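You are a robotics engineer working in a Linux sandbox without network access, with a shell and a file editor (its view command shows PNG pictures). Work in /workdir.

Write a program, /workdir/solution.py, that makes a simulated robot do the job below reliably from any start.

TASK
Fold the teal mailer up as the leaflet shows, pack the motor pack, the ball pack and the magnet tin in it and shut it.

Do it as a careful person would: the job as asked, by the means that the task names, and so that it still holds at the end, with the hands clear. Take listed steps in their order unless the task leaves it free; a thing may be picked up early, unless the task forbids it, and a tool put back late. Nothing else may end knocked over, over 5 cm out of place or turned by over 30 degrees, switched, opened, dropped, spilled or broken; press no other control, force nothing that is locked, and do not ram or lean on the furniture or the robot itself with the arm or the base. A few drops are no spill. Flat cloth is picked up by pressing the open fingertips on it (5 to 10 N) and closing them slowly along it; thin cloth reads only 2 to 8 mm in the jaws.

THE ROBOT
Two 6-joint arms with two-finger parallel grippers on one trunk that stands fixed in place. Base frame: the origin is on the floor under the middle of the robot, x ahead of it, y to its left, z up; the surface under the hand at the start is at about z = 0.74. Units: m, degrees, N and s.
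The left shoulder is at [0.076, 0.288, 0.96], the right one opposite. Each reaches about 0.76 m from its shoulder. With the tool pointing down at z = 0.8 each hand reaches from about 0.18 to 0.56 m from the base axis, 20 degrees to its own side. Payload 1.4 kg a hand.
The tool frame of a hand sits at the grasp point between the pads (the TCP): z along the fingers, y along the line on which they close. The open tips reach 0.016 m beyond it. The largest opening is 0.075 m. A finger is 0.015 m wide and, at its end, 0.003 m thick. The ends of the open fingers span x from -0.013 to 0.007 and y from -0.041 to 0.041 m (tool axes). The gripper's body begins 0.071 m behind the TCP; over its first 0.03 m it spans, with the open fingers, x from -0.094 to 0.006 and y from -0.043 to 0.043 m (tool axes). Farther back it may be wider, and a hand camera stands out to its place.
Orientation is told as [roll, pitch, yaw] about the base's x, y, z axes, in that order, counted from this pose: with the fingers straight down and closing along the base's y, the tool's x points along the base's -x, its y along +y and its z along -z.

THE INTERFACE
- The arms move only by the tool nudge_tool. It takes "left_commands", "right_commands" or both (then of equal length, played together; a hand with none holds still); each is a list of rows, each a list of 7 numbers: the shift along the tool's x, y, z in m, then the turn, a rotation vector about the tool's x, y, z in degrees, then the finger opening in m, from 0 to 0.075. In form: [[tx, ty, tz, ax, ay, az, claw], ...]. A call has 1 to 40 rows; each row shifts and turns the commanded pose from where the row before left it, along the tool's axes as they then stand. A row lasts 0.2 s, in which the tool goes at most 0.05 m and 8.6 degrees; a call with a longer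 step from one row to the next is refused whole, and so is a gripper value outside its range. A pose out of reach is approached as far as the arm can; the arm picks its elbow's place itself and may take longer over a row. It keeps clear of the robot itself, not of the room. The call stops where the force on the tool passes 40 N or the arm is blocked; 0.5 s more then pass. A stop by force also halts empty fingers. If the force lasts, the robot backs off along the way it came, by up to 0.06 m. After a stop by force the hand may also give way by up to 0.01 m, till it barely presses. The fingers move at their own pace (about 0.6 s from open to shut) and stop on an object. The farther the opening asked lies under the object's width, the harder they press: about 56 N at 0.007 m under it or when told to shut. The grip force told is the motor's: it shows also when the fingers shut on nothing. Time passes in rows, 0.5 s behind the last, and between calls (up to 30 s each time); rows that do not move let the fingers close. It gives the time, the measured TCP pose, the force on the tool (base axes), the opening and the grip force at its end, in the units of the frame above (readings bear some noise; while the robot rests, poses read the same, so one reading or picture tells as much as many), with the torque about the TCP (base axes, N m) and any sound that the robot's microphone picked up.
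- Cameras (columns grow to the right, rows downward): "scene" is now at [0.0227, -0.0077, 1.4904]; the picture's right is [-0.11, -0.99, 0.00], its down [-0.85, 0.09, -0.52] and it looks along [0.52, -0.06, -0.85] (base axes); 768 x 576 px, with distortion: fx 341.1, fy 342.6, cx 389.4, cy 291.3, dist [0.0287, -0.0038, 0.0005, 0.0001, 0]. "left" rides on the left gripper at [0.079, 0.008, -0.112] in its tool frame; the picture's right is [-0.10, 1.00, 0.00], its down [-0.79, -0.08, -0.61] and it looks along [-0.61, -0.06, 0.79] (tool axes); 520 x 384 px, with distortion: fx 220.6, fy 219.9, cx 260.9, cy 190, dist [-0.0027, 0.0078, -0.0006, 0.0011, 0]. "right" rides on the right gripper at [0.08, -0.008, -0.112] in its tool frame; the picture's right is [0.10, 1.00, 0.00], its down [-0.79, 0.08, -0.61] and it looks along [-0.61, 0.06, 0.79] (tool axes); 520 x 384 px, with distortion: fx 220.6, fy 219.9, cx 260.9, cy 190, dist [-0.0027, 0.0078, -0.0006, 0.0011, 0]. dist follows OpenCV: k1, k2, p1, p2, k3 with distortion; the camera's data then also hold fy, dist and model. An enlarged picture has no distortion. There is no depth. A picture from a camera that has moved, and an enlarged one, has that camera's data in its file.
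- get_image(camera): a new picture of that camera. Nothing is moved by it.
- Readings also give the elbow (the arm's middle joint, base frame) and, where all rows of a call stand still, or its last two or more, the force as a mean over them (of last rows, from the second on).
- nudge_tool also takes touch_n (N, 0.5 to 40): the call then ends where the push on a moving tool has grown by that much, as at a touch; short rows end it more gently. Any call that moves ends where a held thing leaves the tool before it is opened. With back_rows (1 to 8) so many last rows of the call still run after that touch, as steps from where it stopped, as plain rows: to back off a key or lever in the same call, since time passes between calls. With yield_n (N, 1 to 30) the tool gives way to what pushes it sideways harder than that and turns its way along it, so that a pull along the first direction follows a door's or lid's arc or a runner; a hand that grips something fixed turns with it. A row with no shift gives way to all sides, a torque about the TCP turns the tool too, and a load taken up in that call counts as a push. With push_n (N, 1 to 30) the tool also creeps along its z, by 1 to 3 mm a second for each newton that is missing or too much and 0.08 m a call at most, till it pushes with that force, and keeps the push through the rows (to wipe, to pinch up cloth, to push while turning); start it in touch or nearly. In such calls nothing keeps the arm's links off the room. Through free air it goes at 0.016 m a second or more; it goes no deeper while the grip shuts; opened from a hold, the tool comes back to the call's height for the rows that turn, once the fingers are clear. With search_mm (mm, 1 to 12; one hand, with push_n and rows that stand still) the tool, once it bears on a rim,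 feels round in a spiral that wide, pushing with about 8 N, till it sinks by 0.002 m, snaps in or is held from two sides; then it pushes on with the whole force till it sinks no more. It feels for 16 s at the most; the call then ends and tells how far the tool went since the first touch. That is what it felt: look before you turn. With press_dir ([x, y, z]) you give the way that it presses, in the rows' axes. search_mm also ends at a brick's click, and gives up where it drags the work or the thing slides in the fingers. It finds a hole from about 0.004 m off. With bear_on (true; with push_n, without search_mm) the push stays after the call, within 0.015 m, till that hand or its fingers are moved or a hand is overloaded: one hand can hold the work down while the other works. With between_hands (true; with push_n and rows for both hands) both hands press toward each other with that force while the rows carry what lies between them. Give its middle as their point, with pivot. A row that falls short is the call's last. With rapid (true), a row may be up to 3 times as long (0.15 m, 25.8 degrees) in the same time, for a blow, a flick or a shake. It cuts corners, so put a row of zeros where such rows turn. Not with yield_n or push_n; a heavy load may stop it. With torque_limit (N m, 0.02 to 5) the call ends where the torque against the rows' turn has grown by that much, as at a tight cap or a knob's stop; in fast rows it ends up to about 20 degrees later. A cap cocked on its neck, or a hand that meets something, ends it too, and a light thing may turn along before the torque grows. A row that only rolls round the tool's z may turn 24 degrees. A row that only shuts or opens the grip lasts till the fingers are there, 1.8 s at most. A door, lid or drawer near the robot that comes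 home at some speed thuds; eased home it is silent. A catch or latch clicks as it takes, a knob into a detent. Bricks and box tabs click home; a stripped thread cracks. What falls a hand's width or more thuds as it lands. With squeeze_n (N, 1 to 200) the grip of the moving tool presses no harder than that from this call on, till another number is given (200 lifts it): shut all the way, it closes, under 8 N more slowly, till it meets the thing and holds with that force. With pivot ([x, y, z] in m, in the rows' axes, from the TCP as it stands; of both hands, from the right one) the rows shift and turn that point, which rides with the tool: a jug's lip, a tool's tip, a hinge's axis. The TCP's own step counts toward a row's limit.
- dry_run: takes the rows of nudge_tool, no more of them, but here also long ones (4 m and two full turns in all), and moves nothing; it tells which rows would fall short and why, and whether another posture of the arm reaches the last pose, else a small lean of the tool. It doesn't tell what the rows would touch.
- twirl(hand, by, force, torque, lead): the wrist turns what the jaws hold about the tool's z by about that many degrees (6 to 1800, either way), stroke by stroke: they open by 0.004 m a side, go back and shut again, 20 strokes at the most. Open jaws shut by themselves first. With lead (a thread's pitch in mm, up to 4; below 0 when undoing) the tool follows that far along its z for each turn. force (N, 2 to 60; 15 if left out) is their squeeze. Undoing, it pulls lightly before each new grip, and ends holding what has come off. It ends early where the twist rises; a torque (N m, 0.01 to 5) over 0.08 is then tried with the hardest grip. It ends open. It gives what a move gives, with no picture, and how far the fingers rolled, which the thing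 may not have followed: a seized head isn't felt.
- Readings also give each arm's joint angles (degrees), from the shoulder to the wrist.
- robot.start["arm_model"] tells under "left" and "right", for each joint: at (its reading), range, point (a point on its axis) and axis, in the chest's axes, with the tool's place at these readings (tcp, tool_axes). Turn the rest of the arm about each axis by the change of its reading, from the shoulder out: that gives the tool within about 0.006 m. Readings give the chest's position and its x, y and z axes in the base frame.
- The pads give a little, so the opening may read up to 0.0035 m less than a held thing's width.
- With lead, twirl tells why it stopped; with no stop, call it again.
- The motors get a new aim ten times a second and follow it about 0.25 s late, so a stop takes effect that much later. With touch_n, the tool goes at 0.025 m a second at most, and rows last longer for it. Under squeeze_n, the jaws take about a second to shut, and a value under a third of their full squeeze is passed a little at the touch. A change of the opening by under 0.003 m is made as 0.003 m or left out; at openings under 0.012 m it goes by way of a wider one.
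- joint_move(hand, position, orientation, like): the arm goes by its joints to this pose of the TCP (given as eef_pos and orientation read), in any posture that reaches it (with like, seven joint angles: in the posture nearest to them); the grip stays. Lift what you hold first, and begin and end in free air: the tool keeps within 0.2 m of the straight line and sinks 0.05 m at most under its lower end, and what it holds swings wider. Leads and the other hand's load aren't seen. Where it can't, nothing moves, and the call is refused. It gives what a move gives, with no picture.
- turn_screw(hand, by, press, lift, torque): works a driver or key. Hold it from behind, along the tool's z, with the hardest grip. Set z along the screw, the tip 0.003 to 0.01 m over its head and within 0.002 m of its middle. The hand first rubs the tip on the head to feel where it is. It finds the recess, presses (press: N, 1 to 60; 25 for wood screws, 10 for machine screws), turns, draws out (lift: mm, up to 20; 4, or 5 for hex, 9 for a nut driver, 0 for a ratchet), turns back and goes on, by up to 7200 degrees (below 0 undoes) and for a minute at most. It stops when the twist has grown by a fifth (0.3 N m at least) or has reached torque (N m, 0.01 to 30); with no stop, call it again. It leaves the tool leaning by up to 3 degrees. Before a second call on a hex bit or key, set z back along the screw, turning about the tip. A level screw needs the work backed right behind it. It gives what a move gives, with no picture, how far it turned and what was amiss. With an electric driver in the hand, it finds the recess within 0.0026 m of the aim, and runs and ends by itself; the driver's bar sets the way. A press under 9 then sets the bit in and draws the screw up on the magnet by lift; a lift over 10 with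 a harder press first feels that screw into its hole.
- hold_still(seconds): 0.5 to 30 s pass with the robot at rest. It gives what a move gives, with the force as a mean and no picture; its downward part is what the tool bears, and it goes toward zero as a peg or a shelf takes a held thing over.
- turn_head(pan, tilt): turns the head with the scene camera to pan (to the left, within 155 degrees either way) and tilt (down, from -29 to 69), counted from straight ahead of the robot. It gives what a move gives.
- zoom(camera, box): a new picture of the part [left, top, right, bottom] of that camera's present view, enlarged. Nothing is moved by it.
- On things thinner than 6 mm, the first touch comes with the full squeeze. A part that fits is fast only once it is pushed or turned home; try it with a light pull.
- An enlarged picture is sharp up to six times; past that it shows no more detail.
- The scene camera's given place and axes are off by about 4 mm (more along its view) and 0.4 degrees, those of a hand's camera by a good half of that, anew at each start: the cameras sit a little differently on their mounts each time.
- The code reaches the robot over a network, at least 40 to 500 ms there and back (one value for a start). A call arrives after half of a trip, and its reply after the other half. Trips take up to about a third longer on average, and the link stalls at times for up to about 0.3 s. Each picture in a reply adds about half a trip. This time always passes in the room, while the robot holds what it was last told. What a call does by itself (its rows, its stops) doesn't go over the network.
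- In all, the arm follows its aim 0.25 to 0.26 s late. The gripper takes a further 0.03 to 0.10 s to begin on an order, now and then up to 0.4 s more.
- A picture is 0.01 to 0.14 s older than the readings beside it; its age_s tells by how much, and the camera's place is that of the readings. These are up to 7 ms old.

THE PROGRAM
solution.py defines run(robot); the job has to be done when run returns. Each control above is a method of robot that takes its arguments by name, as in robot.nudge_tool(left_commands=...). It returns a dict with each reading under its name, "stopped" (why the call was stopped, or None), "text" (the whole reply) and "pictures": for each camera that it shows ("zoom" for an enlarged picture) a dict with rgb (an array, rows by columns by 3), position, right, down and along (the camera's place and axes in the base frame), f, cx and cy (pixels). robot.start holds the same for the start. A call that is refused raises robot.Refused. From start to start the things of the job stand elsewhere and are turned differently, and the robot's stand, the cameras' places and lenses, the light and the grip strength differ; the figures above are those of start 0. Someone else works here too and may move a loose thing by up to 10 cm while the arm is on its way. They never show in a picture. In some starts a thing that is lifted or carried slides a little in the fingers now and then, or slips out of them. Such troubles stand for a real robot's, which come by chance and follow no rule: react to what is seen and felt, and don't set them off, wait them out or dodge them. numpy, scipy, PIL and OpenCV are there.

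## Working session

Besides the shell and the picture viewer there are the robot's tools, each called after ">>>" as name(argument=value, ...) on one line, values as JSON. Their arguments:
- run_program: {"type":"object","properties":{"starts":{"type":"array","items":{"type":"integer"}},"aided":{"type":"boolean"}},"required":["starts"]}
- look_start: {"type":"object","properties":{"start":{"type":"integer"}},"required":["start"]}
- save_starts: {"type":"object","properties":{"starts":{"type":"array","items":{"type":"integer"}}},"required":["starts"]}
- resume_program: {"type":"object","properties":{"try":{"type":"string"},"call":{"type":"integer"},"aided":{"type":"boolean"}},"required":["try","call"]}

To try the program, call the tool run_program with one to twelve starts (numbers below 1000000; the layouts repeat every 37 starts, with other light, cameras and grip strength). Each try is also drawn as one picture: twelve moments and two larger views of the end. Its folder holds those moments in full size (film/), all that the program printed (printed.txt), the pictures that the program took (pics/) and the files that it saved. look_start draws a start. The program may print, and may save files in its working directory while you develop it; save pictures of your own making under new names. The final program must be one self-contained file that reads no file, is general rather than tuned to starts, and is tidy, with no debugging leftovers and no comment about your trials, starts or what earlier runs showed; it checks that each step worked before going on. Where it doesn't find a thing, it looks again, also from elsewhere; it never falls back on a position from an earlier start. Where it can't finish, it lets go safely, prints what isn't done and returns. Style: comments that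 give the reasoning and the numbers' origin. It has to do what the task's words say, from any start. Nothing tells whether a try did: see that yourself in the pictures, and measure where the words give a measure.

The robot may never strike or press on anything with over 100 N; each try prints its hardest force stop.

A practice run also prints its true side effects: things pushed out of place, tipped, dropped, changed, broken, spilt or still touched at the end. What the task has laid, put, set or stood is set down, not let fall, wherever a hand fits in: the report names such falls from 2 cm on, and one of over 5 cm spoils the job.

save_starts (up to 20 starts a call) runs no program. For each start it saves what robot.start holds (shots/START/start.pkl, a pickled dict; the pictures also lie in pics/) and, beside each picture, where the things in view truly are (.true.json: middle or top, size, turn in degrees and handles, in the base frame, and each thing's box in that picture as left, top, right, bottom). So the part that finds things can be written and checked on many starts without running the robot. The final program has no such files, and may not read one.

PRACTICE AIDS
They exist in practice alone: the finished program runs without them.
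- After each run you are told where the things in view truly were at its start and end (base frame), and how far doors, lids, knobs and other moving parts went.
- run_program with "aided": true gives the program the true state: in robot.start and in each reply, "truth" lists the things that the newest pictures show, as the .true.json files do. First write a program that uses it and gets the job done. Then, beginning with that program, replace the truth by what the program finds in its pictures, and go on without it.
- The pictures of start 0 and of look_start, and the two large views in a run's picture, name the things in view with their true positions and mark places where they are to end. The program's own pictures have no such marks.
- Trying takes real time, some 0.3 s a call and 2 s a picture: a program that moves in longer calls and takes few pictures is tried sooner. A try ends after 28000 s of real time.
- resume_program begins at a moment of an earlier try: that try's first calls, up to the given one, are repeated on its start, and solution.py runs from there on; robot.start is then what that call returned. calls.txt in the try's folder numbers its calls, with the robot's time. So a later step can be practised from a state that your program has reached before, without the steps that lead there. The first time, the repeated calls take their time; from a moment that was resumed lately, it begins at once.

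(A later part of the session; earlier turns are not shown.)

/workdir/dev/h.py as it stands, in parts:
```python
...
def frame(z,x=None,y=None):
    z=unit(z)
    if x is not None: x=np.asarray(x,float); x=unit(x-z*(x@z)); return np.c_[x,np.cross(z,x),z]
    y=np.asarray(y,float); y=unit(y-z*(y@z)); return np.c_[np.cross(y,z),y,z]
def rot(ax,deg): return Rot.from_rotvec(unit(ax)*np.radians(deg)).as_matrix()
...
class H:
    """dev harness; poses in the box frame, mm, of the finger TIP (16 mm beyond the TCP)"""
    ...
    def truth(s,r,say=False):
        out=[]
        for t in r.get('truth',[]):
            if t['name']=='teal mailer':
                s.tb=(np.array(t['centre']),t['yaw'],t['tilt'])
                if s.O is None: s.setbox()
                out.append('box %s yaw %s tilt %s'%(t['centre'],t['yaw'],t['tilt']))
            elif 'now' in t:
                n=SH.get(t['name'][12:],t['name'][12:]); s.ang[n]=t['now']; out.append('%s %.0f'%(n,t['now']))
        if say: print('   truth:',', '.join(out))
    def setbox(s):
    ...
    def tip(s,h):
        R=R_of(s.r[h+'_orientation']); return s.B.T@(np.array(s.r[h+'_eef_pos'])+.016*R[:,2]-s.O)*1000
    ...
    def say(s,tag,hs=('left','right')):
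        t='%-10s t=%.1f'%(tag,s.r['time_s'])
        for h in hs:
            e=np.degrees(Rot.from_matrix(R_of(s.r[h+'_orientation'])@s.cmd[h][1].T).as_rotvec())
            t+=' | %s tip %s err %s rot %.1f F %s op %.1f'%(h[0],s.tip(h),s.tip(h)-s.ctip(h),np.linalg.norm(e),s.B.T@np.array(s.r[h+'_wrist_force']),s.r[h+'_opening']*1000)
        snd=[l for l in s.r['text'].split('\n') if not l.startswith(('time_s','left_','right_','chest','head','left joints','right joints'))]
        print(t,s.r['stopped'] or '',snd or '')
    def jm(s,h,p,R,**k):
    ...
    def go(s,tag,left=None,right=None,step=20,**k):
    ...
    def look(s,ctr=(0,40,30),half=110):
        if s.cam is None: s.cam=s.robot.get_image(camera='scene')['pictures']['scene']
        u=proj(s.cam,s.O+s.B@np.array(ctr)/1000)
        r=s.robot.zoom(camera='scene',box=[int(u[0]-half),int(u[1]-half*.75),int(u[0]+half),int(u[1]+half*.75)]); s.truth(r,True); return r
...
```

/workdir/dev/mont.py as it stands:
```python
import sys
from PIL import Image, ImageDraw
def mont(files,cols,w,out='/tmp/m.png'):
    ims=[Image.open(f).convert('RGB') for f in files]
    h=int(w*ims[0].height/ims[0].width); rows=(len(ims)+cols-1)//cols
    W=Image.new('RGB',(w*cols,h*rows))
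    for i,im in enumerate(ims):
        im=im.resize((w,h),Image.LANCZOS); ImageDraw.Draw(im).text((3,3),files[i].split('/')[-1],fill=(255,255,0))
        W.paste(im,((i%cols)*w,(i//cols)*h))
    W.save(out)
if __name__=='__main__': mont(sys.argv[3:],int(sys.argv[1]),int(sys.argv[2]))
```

>>> run_program(starts=[19], aided=true)

```text
start 19: the program ran to its end; ended at 20 s after 24 calls; force stops 1, the hardest at 40 N; side effects: mailer is still touched; picture: runs/006_start19/film.png
truly, at the start (base frame, m): teal mailer middle [0.336, -0.001, 0.741], turned -78.0 degrees; motor pack middle [0.279, 0.287, 0.749], turned -99.0 degrees; teal mailer inside top [0.34, 0.0, 0.743], turned -78.0 degrees; ball pack middle [0.417, 0.238, 0.748], turned 21.0 degrees; magnet tin middle [0.353, -0.45, 0.748], turned -162.0 degrees; teal mailer right outer wall middle [0.363, -0.128, 0.741], turned to -0.0 degrees (shut 90.0, open 0.0); teal mailer right front ear middle [0.278, -0.135, 0.741], turned to -0.0 degrees (shut 90.0, open 0.0); teal mailer right wall top middle [0.37, -0.162, 0.741], turned to 0.0 degrees (shut 90.0, open 0.0); teal mailer right inner wall middle [0.377, -0.196, 0.741], turned to 0.0 degrees (shut 90.0, open 0.0); teal mailer front wall middle [0.252, -0.019, 0.741], turned to 0.0 degrees (shut 90.0, open 0.0); teal mailer right back ear middle [0.443, -0.1, 0.741], turned to 0.0 degrees (shut 90.0, open 0.0); teal mailer back wall middle [0.419, 0.017, 0.741], turned to -0.0 degrees (shut 90.0, open 0.0); teal mailer left outer wall middle [0.308, 0.126, 0.741], turned to -0.0 degrees (shut 90.0, open 0.0); teal mailer left wall top middle [0.301, 0.16, 0.741], turned to 0.0 degrees (shut 90.0, open 0.0); teal mailer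 left inner wall middle [0.294, 0.194, 0.741], turned to 0.0 degrees (shut 90.0, open 0.0); teal mailer left front ear middle [0.229, 0.097, 0.741], turned to -0.0 degrees (shut 90.0, open 0.0)
truly, at the end (base frame, m): teal mailer middle [0.34, -0.008, 0.741], turned -79.0 degrees; motor pack middle [0.279, 0.287, 0.749], turned -99.0 degrees; teal mailer inside top [0.344, -0.007, 0.743], turned -79.0 degrees; ball pack middle [0.417, 0.238, 0.748], turned 21.0 degrees; magnet tin middle [0.353, -0.45, 0.748], turned -162.0 degrees; teal mailer right inner wall middle [0.38, -0.203, 0.742], turned to -0.0 degrees (shut 90.0, open 0.0); teal mailer right wall top middle [0.373, -0.17, 0.742], turned to -0.0 degrees (shut 90.0, open 0.0); teal mailer front wall middle [0.257, -0.025, 0.742], turned to 0.1 degrees (shut 90.0, open 0.0); teal mailer right outer wall middle [0.366, -0.136, 0.742], turned to 0.0 degrees (shut 90.0, open 0.0); teal mailer back wall middle [0.424, 0.009, 0.742], turned to 0.0 degrees (shut 90.0, open 0.0); teal mailer left outer wall middle [0.314, 0.119, 0.742], turned to 0.0 degrees (shut 90.0, open 0.0); teal mailer left front ear middle [0.234, 0.091, 0.742], turned to 0.0 degrees (shut 90.0, open 0.0); teal mailer left back ear middle [0.399, 0.125, 0.742], turned to 0.0 degrees (shut 90.0, open 0.0); teal mailer right front ear middle [0.282, -0.141, 0.742], turned to 0.0 degrees (shut 90.0, open 0.0); teal mailer right back ear middle [0.446, -0.108, 0.742], turned to 0.1 degrees (shut 90.0, open 0.0); teal mailer left wall top middle [0.307, 0.153, 0.742], turned to -0.0 degrees (shut 90.0, open 0.0)
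truly, parts that move: teal mailer right outer wall turns from 90 (shut) to 0 (open) degrees: -0 at the start, -0 to -0 on the way, 0 at the end; teal mailer right front ear turns from 90 (shut) to 0 (open) degrees: -0 at the start, -0 to -0 on the way, 0 at the end; teal mailer right wall top turns from 90 (shut) to 0 (open) degrees: 0 at the start, 0 to 0 on the way, -0 at the end; teal mailer right inner wall turns from 90 (shut) to 0 (open) degrees: 0 at the start, 0 to 0 on the way, -0 at the end; teal mailer front wall turns from 90 (shut) to 0 (open) degrees: 0 at the start, 0 to 0.1 on the way, 0.1 at the end; teal mailer right back ear turns from 90 (shut) to 0 (open) degrees: 0 at the start, 0 to 0.1 on the way, 0.1 at the end; teal mailer back wall turns from 90 (shut) to 0 (open) degrees: -0 at the start, -0 to -0 on the way, 0 at the end; teal mailer left outer wall turns from 90 (shut) to 0 (open) degrees: -0 at the start, -0 to -0 on the way, 0 at the end
-0.1  4. ] rot 1.2 F [-0.9 -0.3  7. ] op 0.0  
L-10       t=6.2 | l tip [-11.5   1.3  -2.1] err [8.5 1.3 7.9] rot 2.7 F [-4.2 -0.4 11.3] op 0.0  
L-15       t=6.9 | l tip [-7.8  2.4 -2.6] err [12.2  2.4 12.4] rot 3.9 F [-7.1 -1.8 14.7] op 0.0  
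zero       t=7.8 | l tip [-7.7  2.4 -2.6] err [12.3  2.4 12.4] rot 3.9 F [-6.9 -1.8 15. ] op 0.0  
R20        t=9.2 | r tip [250.8   0.9  20.9] err [0.8 0.9 0.9] rot 0.5 F [0.4 0.7 1.8] op 0.0  
R5         t=9.9 | r tip [250.7   0.8   6.1] err [0.7 0.8 1.1] rot 0.4 F [-1.1 -2.3  1.4] op 0.0  
R0         t=10.7 | r tip [250.6   0.6   3.5] err [0.6 0.6 3.5] rot 0.2 F [-0.5 -3.5  5. ] op 0.0  
R-3        t=11.5 | r tip [250.4   0.7   3. ] err [0.4 0.7 6. ] rot 0.3 F [ 0.6 -2.4 10.6] op 0.0  
R-6        t=12.3 | r tip [250.    0.6   2.1] err [-0.   0.6  8.1] rot 0.5 F [ 4.3  0.2 15.8] op 0.0  
R240       t=13.1 | r tip [248.1   0.3   1.8] err [8.1 0.3 6.8] rot 1.2 F [ 9.4 -1.3 18.4] op 0.0  
R235       t=13.9 | r tip [246.8  -1.4   1.1] err [11.8 -1.4  6.1] rot 2.3 F [14.   2.1 18.9] op 0.0  
R230       t=14.7 | r tip [246.1  -1.8   0.6] err [16.1 -1.8  5.6] rot 3.5 F [16.   2.7 22. ] op 0.0  
R225       t=15.5 | r tip [245.5  -2.3  -0. ] err [20.5 -2.3  5. ] rot 4.5 F [17.4  2.9 27.2] op 0.0  
   truth: box [0.341, -0.013, 0.741] yaw -78.0 tilt 0, RI 0, RT 0, FW 0, BW 0, LO 0, RO 0, LFE 0, LBE 0, LT -0, RFE 0, RBE 0
R224       t=17.0 | r tip [244.9  -0.3   4.2] err [0. 0. 0.] rot 0.0 F [-0.7 -0.9  2.4] op 0.0 stopped in row 3 (right hand): the force on the tool passed its limit at 40 N (the readings are from after the stop); the commanded pose is now the measured one ['stops so far: 1, the hardest at 40 N', 'stopped in row 3 (right hand): the force on the tool passed its limit at 40 N (the readings are from after the stop); the commanded pose is now the measured one']
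   truth: box [0.341, -0.013, 0.742] yaw -78.0 tilt 0, RI 0, RT 0, FW 0, BW 0, LO 0, RO 0, LFE 0, LBE 0, LT -0, RFE 0, RBE 0
R222       t=18.7 | r tip [222.3   0.1  12.7] err [ 0.3  0.1 -2.3] rot 0.4 F [ 0.   1.6 -1.5] op 0.0  ['stops so far: 1, the hardest at 40 N']
   truth: box [0.34, -0.008, 0.741] yaw -79.0 tilt 0, RI -0, RT -0, FW 0, RO 0, BW 0, LO 0, LFE 0, LBE 0, RFE 0, RBE 0, LT -0
R215       t=20.2 | r tip [215.1   0.1  26.9] err [ 0.1  0.1 -3.1] rot 0.4 F [-0.7 -0.8 -2.8] op 0.0  ['stops so far: 1, the hardest at 40 N']
   truth: box [0.34, -0.008, 0.741] yaw -79.0 tilt 0, RI -0, RT -0, FW 0, RO 0, BW 0, LO 0, LFE 0, LBE 0, RFE 0, RBE 0, LT -0
```

```bash
cd /workdir; head -10 $(ls -d runs/* | tail -1)/printed.txt
```

```text
above      t=1.8 | l tip [-18.7  -1.   60.4] err [ 1.3 -1.   0.4] rot 0.3 F [1.9 1.2 0.3] op 0.0 | r tip [259.3   0.7  61.3] err [-0.7  0.7  1.3] rot 0.4 F [-0.3 -1.9  2. ] op 0.0  
L10        t=3.0 | l tip [-19.4   0.9  10.3] err [0.6 0.9 0.3] rot 0.2 F [-0.  -0.6  2. ] op 0.0  
L5         t=3.8 | l tip [-20.3   0.1   4.6] err [-0.3  0.1 -0.4] rot 0.3 F [0.3 0.4 1.6] op 0.0  
L0         t=4.6 | l tip [-19.2   0.2  -0.1] err [ 0.8  0.2 -0.1] rot 0.1 F [-0.6 -0.9  3.6] op 0.0  
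L-5        t=5.3 | l tip [-16.2  -0.1  -1. ] err [ 3.8 -0.1  4. ] rot 1.2 F [-0.9 -0.3  7. ] op 0.0  
L-10       t=6.2 | l tip [-11.5   1.3  -2.1] err [8.5 1.3 7.9] rot 2.7 F [-4.2 -0.4 11.3] op 0.0  
L-15       t=6.9 | l tip [-7.8  2.4 -2.6] err [12.2  2.4 12.4] rot 3.9 F [-7.1 -1.8 14.7] op 0.0  
zero       t=7.8 | l tip [-7.7  2.4 -2.6] err [12.3  2.4 12.4] rot 3.9 F [-6.9 -1.8 15. ] op 0.0  
R20        t=9.2 | r tip [250.8   0.9  20.9] err [0.8 0.9 0.9] rot 0.5 F [0.4 0.7 1.8] op 0.0  
R5         t=9.9 | r tip [250.7   0.8   6.1] err [0.7 0.8 1.1] rot 0.4 F [-1.1 -2.3  1.4] op 0.0  
```

```bash
cd /workdir; sed -i "s/'left joints','right joints'))/'left joints','right joints','stop'))/; s/print(t,s.r\['stopped'\] or '',snd or '')/print(t,(s.r['stopped'] or '')[:110],snd or '')/" dev/h.py
cat > dev/e2.py <<'E'
def run(robot):
    s=H(robot)
    RL=frame([.1,0,-1],x=[0,-1,0])
    RR=frame([0,0,-1],x=[-1,0,0])
    s.go('above',left=([-40,0,40],RL,0),right=([250,0,40],RR,0),step=40)
    s.go('press',left=([-40,0,-10],RL,0),right=([245,0,10],RR,0),step=10)
    s.go('touch',right=([245,0,-10],RR,0),step=2,touch_n=3)
    z0=s.tip('right')[2]
    for x in (240,235,230,226): s.go('R%d'%x,right=([x,0,z0-1],RR,0))
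    for x,z in ((225,8),(222,20)):
        s.go('R%d'%x,right=([x,0,z],RR,0),step=4)
        s.look((100,0,0))
    for x,z in ((205,40),(180,40),(150,40),(120,40),(105,40),(150,40),(95,40),(150,40)):
        s.go('R%d'%x,right=([x,0,z],RR,0),step=10)
        s.look((100,0,0))
E
cat dev/kin.py dev/h.py dev/e2.py > solution.py
```

```text
(no output)
```

>>> run_program(starts=[19], aided=true)

```text
start 19: the program ran to its end; ended at 24 s after 27 calls; force stops 0; side effects: mailer is still touched; picture: runs/007_start19/film.png
truly, at the start (base frame, m): teal mailer middle [0.336, -0.001, 0.741], turned -78.0 degrees; motor pack middle [0.279, 0.287, 0.749], turned -99.0 degrees; teal mailer inside top [0.34, 0.0, 0.743], turned -78.0 degrees; ball pack middle [0.417, 0.238, 0.748], turned 21.0 degrees; magnet tin middle [0.353, -0.45, 0.748], turned -162.0 degrees; teal mailer right outer wall middle [0.363, -0.128, 0.741], turned to -0.0 degrees (shut 90.0, open 0.0); teal mailer right front ear middle [0.278, -0.135, 0.741], turned to -0.0 degrees (shut 90.0, open 0.0); teal mailer right wall top middle [0.37, -0.162, 0.741], turned to 0.0 degrees (shut 90.0, open 0.0); teal mailer right inner wall middle [0.377, -0.196, 0.741], turned to 0.0 degrees (shut 90.0, open 0.0); teal mailer front wall middle [0.252, -0.019, 0.741], turned to 0.0 degrees (shut 90.0, open 0.0); teal mailer right back ear middle [0.443, -0.1, 0.741], turned to 0.0 degrees (shut 90.0, open 0.0); teal mailer back wall middle [0.419, 0.017, 0.741], turned to -0.0 degrees (shut 90.0, open 0.0); teal mailer left outer wall middle [0.308, 0.126, 0.741], turned to -0.0 degrees (shut 90.0, open 0.0); teal mailer left wall top middle [0.301, 0.16, 0.741], turned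 to 0.0 degrees (shut 90.0, open 0.0); teal mailer left inner wall middle [0.294, 0.194, 0.741], turned to 0.0 degrees (shut 90.0, open 0.0); teal mailer left front ear middle [0.229, 0.097, 0.741], turned to -0.0 degrees (shut 90.0, open 0.0)
truly, at the end (base frame, m): teal mailer middle [0.336, -0.001, 0.741], turned -78.0 degrees; motor pack middle [0.279, 0.287, 0.749], turned -99.0 degrees; teal mailer inside top [0.34, 0.0, 0.743], turned -78.0 degrees; ball pack middle [0.417, 0.238, 0.748], turned 21.0 degrees; magnet tin middle [0.353, -0.45, 0.748], turned -162.0 degrees; teal mailer right wall top middle [0.37, -0.162, 0.742], turned to 1.0 degrees (shut 90.0, open 0.0); teal mailer right outer wall middle [0.363, -0.128, 0.742], turned to 0.3 degrees (shut 90.0, open 0.0); teal mailer right inner wall middle [0.377, -0.196, 0.743], turned to 1.1 degrees (shut 90.0, open 0.0); teal mailer left outer wall middle [0.308, 0.126, 0.741], turned to 0.0 degrees (shut 90.0, open 0.0); teal mailer front wall middle [0.252, -0.019, 0.742], turned to 0.0 degrees (shut 90.0, open 0.0); teal mailer back wall middle [0.419, 0.017, 0.741], turned to 0.0 degrees (shut 90.0, open 0.0); teal mailer right front ear middle [0.278, -0.135, 0.742], turned to 0.0 degrees (shut 90.0, open 0.0); teal mailer right back ear middle [0.443, -0.1, 0.741], turned to 0.0 degrees (shut 90.0, open 0.0); teal mailer left front ear middle [0.228, 0.097, 0.742], turned to 0.0 degrees (shut 90.0, open 0.0); teal mailer left back ear middle [0.393, 0.133, 0.742], turned to 0.0 degrees (shut 90.0, open 0.0); teal mailer left wall top middle [0.301, 0.16, 0.742], turned to -0.0 degrees (shut 90.0, open 0.0)
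truly, parts that move: teal mailer right outer wall turns from 90 (shut) to 0 (open) degrees: -0 at the start, -0 to 0.7 on the way, 0.3 at the end; teal mailer right front ear turns from 90 (shut) to 0 (open) degrees: -0 at the start, -0 to -0 on the way, 0 at the end; teal mailer right wall top turns from 90 (shut) to 0 (open) degrees: 0 at the start, 0 to 1 on the way, 1 at the end; teal mailer right inner wall turns from 90 (shut) to 0 (open) degrees: 0 at the start, 0 to 1.1 on the way, 1.1 at the end; teal mailer front wall turns from 90 (shut) to 0 (open) degrees: 0 at the start, 0 to 0 on the way, 0 at the end; teal mailer right back ear turns from 90 (shut) to 0 (open) degrees: 0 at the start, 0 to 0 on the way, 0 at the end; teal mailer back wall turns from 90 (shut) to 0 (open) degrees: -0 at the start, -0 to -0 on the way, 0 at the end; teal mailer left outer wall turns from 90 (shut) to 0 (open) degrees: -0 at the start, -0 to -0 on the way, 0 at the end
 5.5 -0.2  7.6] op 0.0  
R230       t=8.7 | r tip [242.2  -0.5   1.9] err [12.2 -0.5  0.1] rot 3.2 F [7.2 1.6 7.7] op 0.0  
R226       t=9.4 | r tip [241.7  -0.7   1.9] err [15.7 -0.7  0.1] rot 4.1 F [ 8.  -1.4  8.3] op 0.0  
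R225       t=10.4 | r tip [231.4  -0.2   5.8] err [ 6.4 -0.2 -2.2] rot 1.8 F [ 2.3  2.5 -1.5] op 0.0  
   truth: box [0.336, -0.001, 0.741] yaw -78.0 tilt 0, RI 0, RT 0, LO 0, FW 0, BW 0, RO 1, LFE 0, LBE 0, LT -0, RBE 0, RFE 0
R222       t=12.0 | r tip [223.6   0.1  18.6] err [ 1.6  0.1 -1.4] rot 0.5 F [ 1.  1. -2.] op 0.0  
   truth: box [0.336, -0.001, 0.741] yaw -78.0 tilt 0, RI 1, RT 1, LO 0, FW 0, BW 0, RO 0, LFE 0, LBE 0, LT -0, RBE 0, RFE 0
R205       t=13.3 | r tip [206.6  -1.3  39.6] err [ 1.6 -1.3 -0.4] rot 0.3 F [ 0.4  0.8 -3.5] op 0.0  
   truth: box [0.336, -0.001, 0.741] yaw -78.0 tilt 0, RI 1, RT 1, LO 0, FW 0, RO 0, BW 0, LFE 0, LBE 0, LT -0, RFE 0, RBE 0
R180       t=14.6 | r tip [180.9  -0.3  39.3] err [ 0.9 -0.3 -0.7] rot 0.1 F [ 0.1 -2.5  1. ] op 0.0  
   truth: box [0.336, -0.001, 0.741] yaw -78.0 tilt 0, RI 1, RT 1, RO 0, LO 0, FW 0, BW -0, LFE 0, LBE 0, RBE 0, RFE 0, LT -0
R150       t=16.2 | r tip [150.7   0.7  40.7] err [0.7 0.7 0.7] rot 0.2 F [ 0.7 -0.4  0.8] op 0.0  
   truth: box [0.336, -0.001, 0.741] yaw -78.0 tilt 0, RT 1, RO 0, RI 1, LO 0, FW 0, BW -0, RBE 0, RFE 0, LFE 0, LBE 0, LT -0
R120       t=17.5 | r tip [120.5  -0.8  40. ] err [ 0.5 -0.8  0. ] rot 0.2 F [ 1.1 -2.2 -0.5] op 0.0  
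   truth: box [0.336, -0.001, 0.741] yaw -78.0 tilt 0, RO 0, RT 1, RI 1, LO 0, FW 0, RBE 0, BW -0, RFE 0, LFE 0, LBE 0, LT -0
R105       t=18.6 | r tip [105.5   0.6  40.3] err [0.5 0.6 0.3] rot 0.3 F [ 1.  -2.6  0. ] op 0.0  
   truth: box [0.336, -0.001, 0.741] yaw -78.0 tilt 0, RO 0, RT 1, LO 0, FW 0, RBE 0, BW -0, RI 1, RFE 0, LFE 0, LBE 0, LT -0
R150       t=20.3 | r tip [149.3   0.6  39.6] err [-0.7  0.6 -0.4] rot 0.2 F [-1.5  3.3 -3.1] op 0.0  
   truth: box [0.336, -0.001, 0.741] yaw -78.0 tilt 0, RT 1, RO 0, RI 1, LO 0, FW 0, BW -0, RBE 0, RFE 0, LFE 0, LBE 0, LT -0
R95        t=22.2 | r tip [93.  -0.1 40.8] err [-2.  -0.1  0.8] rot 0.3 F [ 1.3 -3.4  0.3] op 0.0  
   truth: box [0.336, -0.001, 0.741] yaw -78.0 tilt 0, RO 0, RT 1, LO 0, FW 0, RBE 0, BW -0, RFE 0, RI 1, LFE 0, LBE 0, LT -0
R150       t=24.2 | r tip [150.6  -1.2  40.5] err [ 0.6 -1.2  0.5] rot 0.2 F [-0.6  3.6 -1.3] op 0.0  
   truth: box [0.336, -0.001, 0.741] yaw -78.0 tilt 0, RT 1, RO 0, RI 1, LO 0, FW 0, BW 0, RFE 0, RBE 0, LFE 0, LBE 0, LT -0
```

```bash
cd /workdir; head -14 $(ls -d runs/* | tail -1)/printed.txt; python3 dev/mont.py 3 500 $(ls $(ls -d runs/* | tail -1)/pics/*zoom.png | sed -n '2,7p')
```

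```text
above      t=2.6 | l tip [-38.9  -1.4  40. ] err [ 1.1 -1.4 -0. ] rot 0.1 F [ 0.3 -0.3  1.7] op 0.0 | r tip [250.4   0.4  40.6] err [0.4 0.4 0.6] rot 0.5 F [ 0.1 -0.8  2.1] op 0.0  
press      t=4.4 | l tip [-39.   -2.1  -0.1] err [ 1.  -2.1  9.9] rot 0.9 F [-5.1  0.8 21.8] op 0.0 | r tip [245.   -0.2  10.4] err [ 0.  -0.2  0.4] rot 0.2 F [-0.1 -1.6  2.1] op 0.0  
touch      t=6.2 | r tip [245.5  -0.2   2.8] err [0. 0. 0.] rot 0.0 F [0.4 0.9 1.1] op 0.0 stopped in row 6 (right hand): the force on the tool changed by as much as was asked; the commanded pose now l 
R240       t=7.0 | r tip [243.8  -0.    2.6] err [ 3.8 -0.   0.8] rot 1.0 F [3.1 0.5 4.9] op 0.0  
R235       t=7.9 | r tip [243.   -0.4   2.1] err [ 8.  -0.4  0.3] rot 1.8 F [ 5.5 -0.2  7.6] op 0.0  
R230       t=8.7 | r tip [242.2  -0.5   1.9] err [12.2 -0.5  0.1] rot 3.2 F [7.2 1.6 7.7] op 0.0  
R226       t=9.4 | r tip [241.7  -0.7   1.9] err [15.7 -0.7  0.1] rot 4.1 F [ 8.  -1.4  8.3] op 0.0  
R225       t=10.4 | r tip [231.4  -0.2   5.8] err [ 6.4 -0.2 -2.2] rot 1.8 F [ 2.3  2.5 -1.5] op 0.0  
   truth: box [0.336, -0.001, 0.741] yaw -78.0 tilt 0, RI 0, RT 0, LO 0, FW 0, BW 0, RO 1, LFE 0, LBE 0, LT -0, RBE 0, RFE 0
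R222       t=12.0 | r tip [223.6   0.1  18.6] err [ 1.6  0.1 -1.4] rot 0.5 F [ 1.  1. -2.] op 0.0  
   truth: box [0.336, -0.001, 0.741] yaw -78.0 tilt 0, RI 1, RT 1, LO 0, FW 0, BW 0, RO 0, LFE 0, LBE 0, LT -0, RBE 0, RFE 0
R205       t=13.3 | r tip [206.6  -1.3  39.6] err [ 1.6 -1.3 -0.4] rot 0.3 F [ 0.4  0.8 -3.5] op 0.0  
   truth: box [0.336, -0.001, 0.741] yaw -78.0 tilt 0, RI 1, RT 1, LO 0, FW 0, RO 0, BW 0, LFE 0, LBE 0, LT -0, RFE 0, RBE 0
R180       t=14.6 | r tip [180.9  -0.3  39.3] err [ 0.9 -0.3 -0.7] rot 0.1 F [ 0.1 -2.5  1. ] op 0.0  
```

View /tmp/m.png

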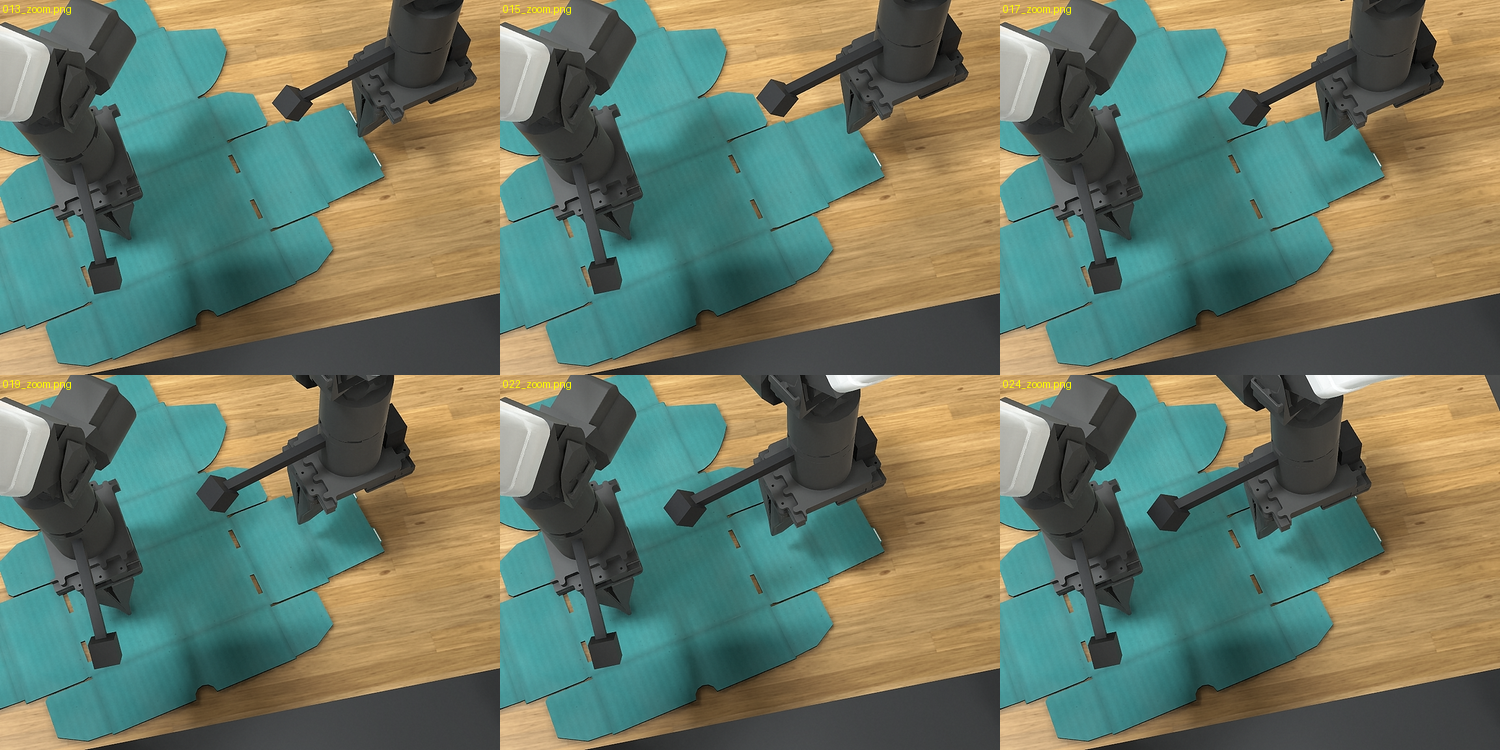

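```bash
cd /workdir; cat >> dev/h.py <<'E'
def pose(az,el,roll=0):
    """tool z at azimuth az (deg from +X) and el below horizontal; roll 0: camera (+x) underneath, y level"""
    a,e=np.radians([az,el]); z=np.array([np.cos(a)*np.cos(e),np.sin(a)*np.cos(e),-np.sin(e)])
    x=np.array([-np.cos(a)*np.sin(e),-np.sin(a)*np.sin(e),-np.cos(e)])
    return frame(z,x=x)@rot([0,0,1],roll)
E
cat > dev/e2.py <<'E'
def run(robot):
    s=H(robot)
    RL=frame([.1,0,-1],x=[0,-1,0])
    RR=frame([-np.cos(.6),0,-np.sin(.6)],x=[0,-1,0])
    op=20; off=RR[:,1]*op/2*np.sign(RR[2,1])
    P=lambda x,z:(np.array([x,0,z])+off,RR,op)
    s.go('above',left=([-40,0,40],RL,0),right=P(250,40),step=40)
    s.go('press',left=([-40,0,-8],RL,0),right=P(245,10),step=10)
    s.go('touch',right=P(245,-15),step=2,touch_n=2)
    z0=s.tip('right')[2]-off[2]; print(z0)
    for x in (240,233,226): s.go('R%d'%x,right=P(x,z0-1))
    for x,z in ((225,z0+8),(222,z0+14),(225,z0+2),(205,z0+2),(205,40)):
        s.go('R%d'%x,right=P(x,z),step=4)
        s.look((100,0,0))
E
cat dev/kin.py dev/h.py dev/e2.py > solution.py
```

```text
(no output)
```

>>> run_program(starts=[19], aided=true)

```text
start 19: the program ran to its end; ended at 16 s after 16 calls; force stops 0; side effects: mailer is still touched; picture: runs/008_start19/film.png
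truly, at the start (base frame, m): teal mailer middle [0.336, -0.001, 0.741], turned -78.0 degrees; motor pack middle [0.279, 0.287, 0.749], turned -99.0 degrees; teal mailer inside top [0.34, 0.0, 0.743], turned -78.0 degrees; ball pack middle [0.417, 0.238, 0.748], turned 21.0 degrees; magnet tin middle [0.353, -0.45, 0.748], turned -162.0 degrees; teal mailer right outer wall middle [0.363, -0.128, 0.741], turned to -0.0 degrees (shut 90.0, open 0.0); teal mailer right front ear middle [0.278, -0.135, 0.741], turned to -0.0 degrees (shut 90.0, open 0.0); teal mailer right wall top middle [0.37, -0.162, 0.741], turned to 0.0 degrees (shut 90.0, open 0.0); teal mailer right inner wall middle [0.377, -0.196, 0.741], turned to 0.0 degrees (shut 90.0, open 0.0); teal mailer front wall middle [0.252, -0.019, 0.741], turned to 0.0 degrees (shut 90.0, open 0.0); teal mailer right back ear middle [0.443, -0.1, 0.741], turned to 0.0 degrees (shut 90.0, open 0.0); teal mailer back wall middle [0.419, 0.017, 0.741], turned to -0.0 degrees (shut 90.0, open 0.0); teal mailer left outer wall middle [0.308, 0.126, 0.741], turned to -0.0 degrees (shut 90.0, open 0.0); teal mailer left wall top middle [0.301, 0.16, 0.741], turned to 0.0 degrees (shut 90.0, open 0.0); teal mailer left inner wall middle [0.294, 0.194, 0.741], turned to 0.0 degrees (shut 90.0, open 0.0); teal mailer left front ear middle [0.229, 0.097, 0.741], turned to -0.0 degrees (shut 90.0, open 0.0)
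truly, at the end (base frame, m): teal mailer middle [0.335, 0.001, 0.741], turned -78.0 degrees; motor pack middle [0.279, 0.287, 0.749], turned -99.0 degrees; teal mailer inside top [0.339, 0.002, 0.743], turned -78.0 degrees; ball pack middle [0.417, 0.238, 0.748], turned 21.0 degrees; magnet tin middle [0.353, -0.45, 0.748], turned -162.0 degrees; teal mailer right inner wall middle [0.376, -0.194, 0.742], turned to 0.0 degrees (shut 90.0, open 0.0); teal mailer right wall top middle [0.369, -0.16, 0.742], turned to -0.0 degrees (shut 90.0, open 0.0); teal mailer left outer wall middle [0.307, 0.128, 0.741], turned to 0.0 degrees (shut 90.0, open 0.0); teal mailer front wall middle [0.251, -0.017, 0.742], turned to 0.0 degrees (shut 90.0, open 0.0); teal mailer right outer wall middle [0.362, -0.126, 0.742], turned to 0.0 degrees (shut 90.0, open 0.0); teal mailer back wall middle [0.418, 0.019, 0.741], turned to -0.0 degrees (shut 90.0, open 0.0); teal mailer left front ear middle [0.228, 0.1, 0.742], turned to 0.0 degrees (shut 90.0, open 0.0); teal mailer left back ear middle [0.392, 0.135, 0.742], turned to 0.0 degrees (shut 90.0, open 0.0); teal mailer left wall top middle [0.3, 0.162, 0.742], turned to -0.0 degrees (shut 90.0, open 0.0); teal mailer right back ear middle [0.442, -0.097, 0.742], turned to 0.0 degrees (shut 90.0, open 0.0); teal mailer right front ear middle [0.277, -0.133, 0.742], turned to 0.0 degrees (shut 90.0, open 0.0)
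truly, parts that move: teal mailer right outer wall turns from 90 (shut) to 0 (open) degrees: -0 at the start, -0 to -0 on the way, 0 at the end; teal mailer right front ear turns from 90 (shut) to 0 (open) degrees: -0 at the start, -0 to -0 on the way, 0 at the end; teal mailer right wall top turns from 90 (shut) to 0 (open) degrees: 0 at the start, 0 to 0 on the way, -0 at the end; teal mailer right inner wall turns from 90 (shut) to 0 (open) degrees: 0 at the start, 0 to 0 on the way, 0 at the end; teal mailer front wall turns from 90 (shut) to 0 (open) degrees: 0 at the start, 0 to 0 on the way, 0 at the end; teal mailer right back ear turns from 90 (shut) to 0 (open) degrees: 0 at the start, 0 to 0 on the way, 0 at the end; teal mailer back wall turns from 90 (shut) to 0 (open) degrees: -0 at the start, -0 to -0 on the way, -0 at the end; teal mailer left outer wall turns from 90 (shut) to 0 (open) degrees: -0 at the start, -0 to -0 on the way, 0 at the end
above      t=2.2 | l tip [-38.8  -1.3  40. ] err [ 1.2 -1.3 -0. ] rot 0.1 F [ 0.5 -0.   1.6] op 0.0 | r tip [244.1  -0.   49. ] err [-0.2 -0.   0.8] rot 0.3 F [-3.3 -4.9  2.2] op 19.4  
press      t=3.8 | l tip [-38.6  -1.6   0.2] err [ 1.4 -1.6  8.2] rot 0.9 F [-3.3  0.9 18.2] op 0.0 | r tip [239.2  -0.8  18.4] err [-0.2 -0.8  0.2] rot 0.2 F [-1.4 -3.   2.2] op 19.4  
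touch      t=4.9 | r tip [239.2  -0.8  16.1] err [0. 0. 0.] rot 0.0 F [ 1.7  1.9 -0.7] op 19.4 stopped in row 3 (right hand): the force on the tool changed by as much as was asked; the commanded pose now l 
7.884157863078885
R240       t=5.7 | r tip [234.5  -0.1  15.2] err [ 0.2 -0.1  0.1] rot 0.3 F [ 3.2  3.5 -1.1] op 19.4  
R233       t=6.5 | r tip [228.1  -0.6  15.4] err [ 0.7 -0.6  0.3] rot 0.1 F [ 4.7  3.6 -1.6] op 19.4  
R226       t=7.3 | r tip [222.7   0.2  15. ] err [ 2.3  0.2 -0.2] rot 0.6 F [ 1.7 -4.6  4.1] op 19.7  
R225       t=8.5 | r tip [220.   -0.   22.8] err [ 0.7 -0.  -1.3] rot 0.4 F [ 2.4  1.4 -1.3] op 19.4  
   truth: box [0.335, 0.001, 0.741] yaw -78.0 tilt 0, RI 0, RT -0, LO 0, FW 0, BW 0, RO 0, LFE 0, LBE 0, LT -0, RFE 0, RBE 0
R222       t=9.6 | r tip [217.   -0.2  29.3] err [ 0.6 -0.2 -0.9] rot 0.2 F [ 2.4  1.1 -1.3] op 19.4  
   truth: box [0.335, 0.001, 0.741] yaw -78.0 tilt 0, RI 0, RT -0, LO 0, FW 0, BW -0, RO 0, LFE 0, LBE 0, LT -0, RFE 0, RBE 0
R225       t=11.1 | r tip [219.5   0.7  19.6] err [0.2 0.7 1.5] rot 0.2 F [-1.4 -2.4  1. ] op 19.4  
   truth: box [0.335, 0.001, 0.741] yaw -78.0 tilt 0, RI 0, RT -0, LO 0, FW 0, BW -0, RO 0, LFE 0, LBE 0, LT -0, RBE 0, RFE 0
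R205       t=13.1 | r tip [200.2  -0.8  19.2] err [ 0.8 -0.8  1. ] rot 0.3 F [ 3.4  2.7 -0.4] op 19.4  
   truth: box [0.335, 0.001, 0.741] yaw -78.0 tilt 0, RI 0, RT -0, RO 0, LO 0, FW 0, BW -0, LFE 0, LBE 0, LT -0, RFE 0, RBE 0
R205       t=15.4 | r tip [199.5   0.3  46.6] err [ 0.2  0.3 -1.7] rot 0.2 F [ 0.4  0.2 -1.2] op 19.4  
   truth: box [0.335, 0.001, 0.741] yaw -78.0 tilt 0, RI 0, RT -0, LO 0, FW 0, RO 0, BW -0, LFE 0, LBE 0, LT -0, RFE 0, RBE 0
```

```bash
cd /workdir; head -6 $(ls -d runs/* | tail -1)/printed.txt; python3 dev/mont.py 3 500 $(ls $(ls -d runs/* | tail -1)/pics/*zoom.png | sed -n '1p;4p;5p')
```

```text
above      t=2.2 | l tip [-38.8  -1.3  40. ] err [ 1.2 -1.3 -0. ] rot 0.1 F [ 0.5 -0.   1.6] op 0.0 | r tip [244.1  -0.   49. ] err [-0.2 -0.   0.8] rot 0.3 F [-3.3 -4.9  2.2] op 19.4  
press      t=3.8 | l tip [-38.6  -1.6   0.2] err [ 1.4 -1.6  8.2] rot 0.9 F [-3.3  0.9 18.2] op 0.0 | r tip [239.2  -0.8  18.4] err [-0.2 -0.8  0.2] rot 0.2 F [-1.4 -3.   2.2] op 19.4  
touch      t=4.9 | r tip [239.2  -0.8  16.1] err [0. 0. 0.] rot 0.0 F [ 1.7  1.9 -0.7] op 19.4 stopped in row 3 (right hand): the force on the tool changed by as much as was asked; the commanded pose now l 
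7.884157863078885
R240       t=5.7 | r tip [234.5  -0.1  15.2] err [ 0.2 -0.1  0.1] rot 0.3 F [ 3.2  3.5 -1.1] op 19.4  
R233       t=6.5 | r tip [228.1  -0.6  15.4] err [ 0.7 -0.6  0.3] rot 0.1 F [ 4.7  3.6 -1.6] op 19.4  
```

View /tmp/m.png

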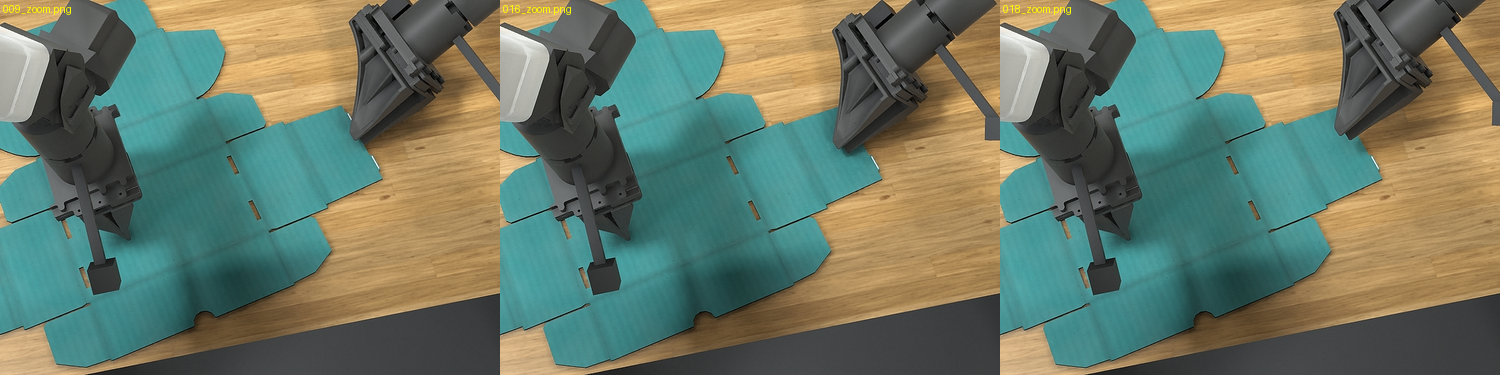

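```bash
cd /workdir; cat > dev/e2.py <<'E'
def run(robot):
    s=H(robot)
    RL=frame([.1,0,-1],x=[0,-1,0])
    RR=frame([-np.cos(.6),0,-np.sin(.6)],x=[0,-1,0])
    op=20; off=RR[:,1]*op/2*np.sign(RR[2,1])
    P=lambda x,z:(np.array([x,0,z])+off,RR,op)
    s.go('',left=([-40,0,40],RL,0),right=P(250,40),step=40)
    s.go('',left=([-40,0,-8],RL,0),right=P(245,10),step=10)
    for z in (6,3,0,-3): s.go('z%d'%z,right=P(245,z))
    z0=s.tip('right')[2]-off[2]; print(z0)
    for x in (238,231,226): s.go('R%d'%x,right=P(x,z0-1))
    for x,z in ((225,z0+8),(222,z0+14),(225,z0+2),(205,z0+2),(205,40)):
        s.go('R%d'%x,right=P(x,z),step=4)
        s.look((100,0,0))
E
cat dev/kin.py dev/h.py dev/e2.py > solution.py
```

```text
(no output)
```

>>> run_program(starts=[19], aided=true)

```text
start 19: the program ran to its end; ended at 18 s after 19 calls; force stops 0; side effects: mailer is still touched; picture: runs/009_start19/film.png
truly, at the start (base frame, m): teal mailer middle [0.336, -0.001, 0.741], turned -78.0 degrees; motor pack middle [0.279, 0.287, 0.749], turned -99.0 degrees; teal mailer inside top [0.34, 0.0, 0.743], turned -78.0 degrees; ball pack middle [0.417, 0.238, 0.748], turned 21.0 degrees; magnet tin middle [0.353, -0.45, 0.748], turned -162.0 degrees; teal mailer right outer wall middle [0.363, -0.128, 0.741], turned to -0.0 degrees (shut 90.0, open 0.0); teal mailer right front ear middle [0.278, -0.135, 0.741], turned to -0.0 degrees (shut 90.0, open 0.0); teal mailer right wall top middle [0.37, -0.162, 0.741], turned to 0.0 degrees (shut 90.0, open 0.0); teal mailer right inner wall middle [0.377, -0.196, 0.741], turned to 0.0 degrees (shut 90.0, open 0.0); teal mailer front wall middle [0.252, -0.019, 0.741], turned to 0.0 degrees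 (shut 90.0, open 0.0); teal mailer right back ear middle [0.443, -0.1, 0.741], turned to 0.0 degrees (shut 90.0, open 0.0); teal mailer back wall middle [0.419, 0.017, 0.741], turned to -0.0 degrees (shut 90.0, open 0.0); teal mailer left outer wall middle [0.308, 0.126, 0.741], turned to -0.0 degrees (shut 90.0, open 0.0); teal mailer left wall top middle [0.301, 0.16, 0.741], turned to 0.0 degrees (shut 90.0, open 0.0); teal mailer left inner wall middle [0.294, 0.194, 0.741], turned to 0.0 degrees (shut 90.0, open 0.0); teal mailer left front ear middle [0.229, 0.097, 0.741], turned to -0.0 degrees (shut 90.0, open 0.0)
truly, at the end (base frame, m): teal mailer middle [0.336, -0.001, 0.741], turned -78.0 degrees; motor pack middle [0.279, 0.287, 0.749], turned -99.0 degrees; teal mailer inside top [0.34, 0.0, 0.743], turned -78.0 degrees; ball pack middle [0.417, 0.238, 0.748], turned 21.0 degrees; magnet tin middle [0.353, -0.45, 0.748], turned -162.0 degrees; teal mailer right inner wall middle [0.377, -0.196, 0.742], turned to 0.0 degrees (shut 90.0, open 0.0); teal mailer right wall top middle [0.37, -0.162, 0.742], turned to -0.0 degrees (shut 90.0, open 0.0); teal mailer left outer wall middle [0.308, 0.126, 0.741], turned to 0.0 degrees (shut 90.0, open 0.0); teal mailer front wall middle [0.252, -0.019, 0.741], turned to 0.0 degrees (shut 90.0, open 0.0); teal mailer right outer wall middle [0.363, -0.128, 0.741], turned to 0.0 degrees (shut 90.0, open 0.0); teal mailer back wall middle [0.419, 0.017, 0.741], turned to 0.0 degrees (shut 90.0, open 0.0); teal mailer left front ear middle [0.228, 0.097, 0.742], turned to 0.0 degrees (shut 90.0, open 0.0); teal mailer left back ear middle [0.393, 0.133, 0.741], turned to 0.0 degrees (shut 90.0, open 0.0); teal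 mailer left wall top middle [0.301, 0.16, 0.742], turned to -0.0 degrees (shut 90.0, open 0.0); teal mailer right front ear middle [0.278, -0.135, 0.742], turned to 0.0 degrees (shut 90.0, open 0.0); teal mailer right back ear middle [0.443, -0.1, 0.742], turned to 0.0 degrees (shut 90.0, open 0.0)
truly, parts that move: teal mailer right outer wall turns from 90 (shut) to 0 (open) degrees: -0 at the start, -0 to -0 on the way, 0 at the end; teal mailer right front ear turns from 90 (shut) to 0 (open) degrees: -0 at the start, -0 to -0 on the way, 0 at the end; teal mailer right wall top turns from 90 (shut) to 0 (open) degrees: 0 at the start, 0 to 0 on the way, -0 at the end; teal mailer right inner wall turns from 90 (shut) to 0 (open) degrees: 0 at the start, 0 to 0 on the way, 0 at the end; teal mailer front wall turns from 90 (shut) to 0 (open) degrees: 0 at the start, 0 to 0 on the way, 0 at the end; teal mailer right back ear turns from 90 (shut) to 0 (open) degrees: 0 at the start, 0 to 0 on the way, 0 at the end; teal mailer back wall turns from 90 (shut) to 0 (open) degrees: -0 at the start, -0 to -0 on the way, 0 at the end; teal mailer left outer wall turns from 90 (shut) to 0 (open) degrees: -0 at the start, -0 to -0 on the way, 0 at the end
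z6         t=4.7 | r tip [239.4  -0.7  14.5] err [ 0.  -0.7  0.2] rot 0.1 F [-2.8 -5.4  3.8] op 19.4  
z3         t=5.5 | r tip [239.3  -0.5  14.3] err [-0.1 -0.5  3. ] rot 0.2 F [ 0.6 -0.9  5.7] op 19.4  
z0         t=6.2 | r tip [239.2  -0.7  13.7] err [-0.2 -0.7  5.4] rot 0.7 F [ 2.2 -1.9  8.6] op 19.2  
z-3        t=7.0 | r tip [238.6  -0.7  13.5] err [-0.7 -0.7  8.3] rot 1.3 F [ 5.5 -0.6 10.4] op 19.2  
5.270228208216485
R238       t=7.8 | r tip [234.1  -0.7  14.7] err [ 1.7 -0.7  2.1] rot 0.4 F [6.6 2.8 2.5] op 19.4  
R231       t=8.7 | r tip [228.1  -0.8  14.9] err [ 2.8 -0.8  2.4] rot 0.4 F [8.3 4.5 2. ] op 19.4  
R226       t=9.4 | r tip [223.8  -1.1  14.8] err [ 3.5 -1.1  2.2] rot 0.6 F [8.8 1.5 4.1] op 19.4  
R225       t=10.6 | r tip [223.2  -2.1  18.3] err [ 3.9 -2.1 -3.2] rot 1.2 F [ 3.3  1.6 -1.2] op 19.7  
   truth: box [0.336, -0.001, 0.741] yaw -78.0 tilt 0, RI -0, RT -0, LO 0, FW 0, BW 0, RO 0, LFE 0, LBE 0, LT -0, RFE 0, RBE 0
R222       t=11.8 | r tip [216.8  -1.7  26.2] err [ 0.5 -1.7 -1.3] rot 0.3 F [ 2.2  2.5 -2.4] op 19.4  
   truth: box [0.336, -0.001, 0.741] yaw -78.0 tilt 0, RI -0, RT -0, LO 0, FW 0, BW 0, RO 0, LFE 0, LBE 0, LT -0, RFE 0, RBE 0
R225       t=13.3 | r tip [218.9  -1.2  17.8] err [-0.4 -1.2  2.2] rot 0.4 F [-1.5 -2.2  3.6] op 19.4  
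   truth: box [0.336, -0.001, 0.741] yaw -78.0 tilt 0, RI 0, RT -0, LO 0, FW 0, BW 0, RO 0, LFE 0, LBE 0, LT -0, RFE 0, RBE 0
R205       t=15.2 | r tip [198.9  -2.5  18.4] err [-0.5 -2.5  2.8] rot 1.0 F [4.7 2.1 3.2] op 19.4  
   truth: box [0.336, -0.001, 0.741] yaw -78.0 tilt 0, RI 0, RT -0, RO -0, LO 0, FW 0, BW 0, LFE 0, LBE 0, RFE 0, LT -0, RBE 0
R205       t=17.7 | r tip [199.7   0.2  48.5] err [0.3 0.2 0.2] rot 0.2 F [ 2.   4.3 -3.7] op 19.4  
   truth: box [0.336, -0.001, 0.741] yaw -78.0 tilt 0, RI 0, RT -0, LO 0, FW 0, RO 0, BW 0, LFE 0, LBE 0, LT -0, RFE 0, RBE 0
```

```bash
cd /workdir; cat > dev/e2.py <<'E'
def run(robot):
    s=H(robot)
    RL=frame([.1,0,-1],x=[0,-1,0])
    s.go('',left=([0,0,40],RL,0),step=40)
    s.go('',left=([0,0,-12],RL,0),step=10)
    for el,push in ((34,6),(34,12),(50,10),(70,12),(90,16)):
        e=np.radians(el)
        RR=frame([-np.cos(e),0,-np.sin(e)],x=[0,-1,0]) if el<90 else frame([0.1,0,-1],x=[-1,0,0])
        op={34:20,50:30,70:60,90:0}[el]; off=RR[:,1]*op/2*(-np.sign(RR[0,1]))
        P=lambda x,z:(np.array([x,0,z])+off,RR,op)
        s.go('',right=P(250,40),step=40)
        s.go('',right=[P(242,12),P(242,-1)],step=5)
        z0=s.tip('right')[2]-off[2]; print('== el',el,'push',push,'z0',z0)
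        s.go('in',right=[P(242,z0+.5),P(229-push,z0+.5)],step=3)
        s.go('up',right=P(229-push,z0+7),step=1.5); s.look((180,0,0),60)
        s.go('up2',right=P(227-push,z0+16),step=2); s.look((180,0,0),60)
        s.go('',right=[P(250,z0+16),P(250,50),P(200,50),P(200,z0-2),P(200,50)],step=15)
E
sed -i "s/        if say: print('   truth:',', '.join(out))/        if say: print('   truth:',', '.join(o for o in out if not o.endswith((' 0',' -0')) or o.startswith('box')))/; s/out.append('%s %.0f'%(n,t\['now'\]))/out.append('%s %.0f'%(n,t['now']) if abs(t['now'])>9 or abs(t['now'])<.15 else '%s %.1f'%(n,t['now']))/" dev/h.py
cat dev/kin.py dev/h.py dev/e2.py > solution.py
```

```text
(no output)
```

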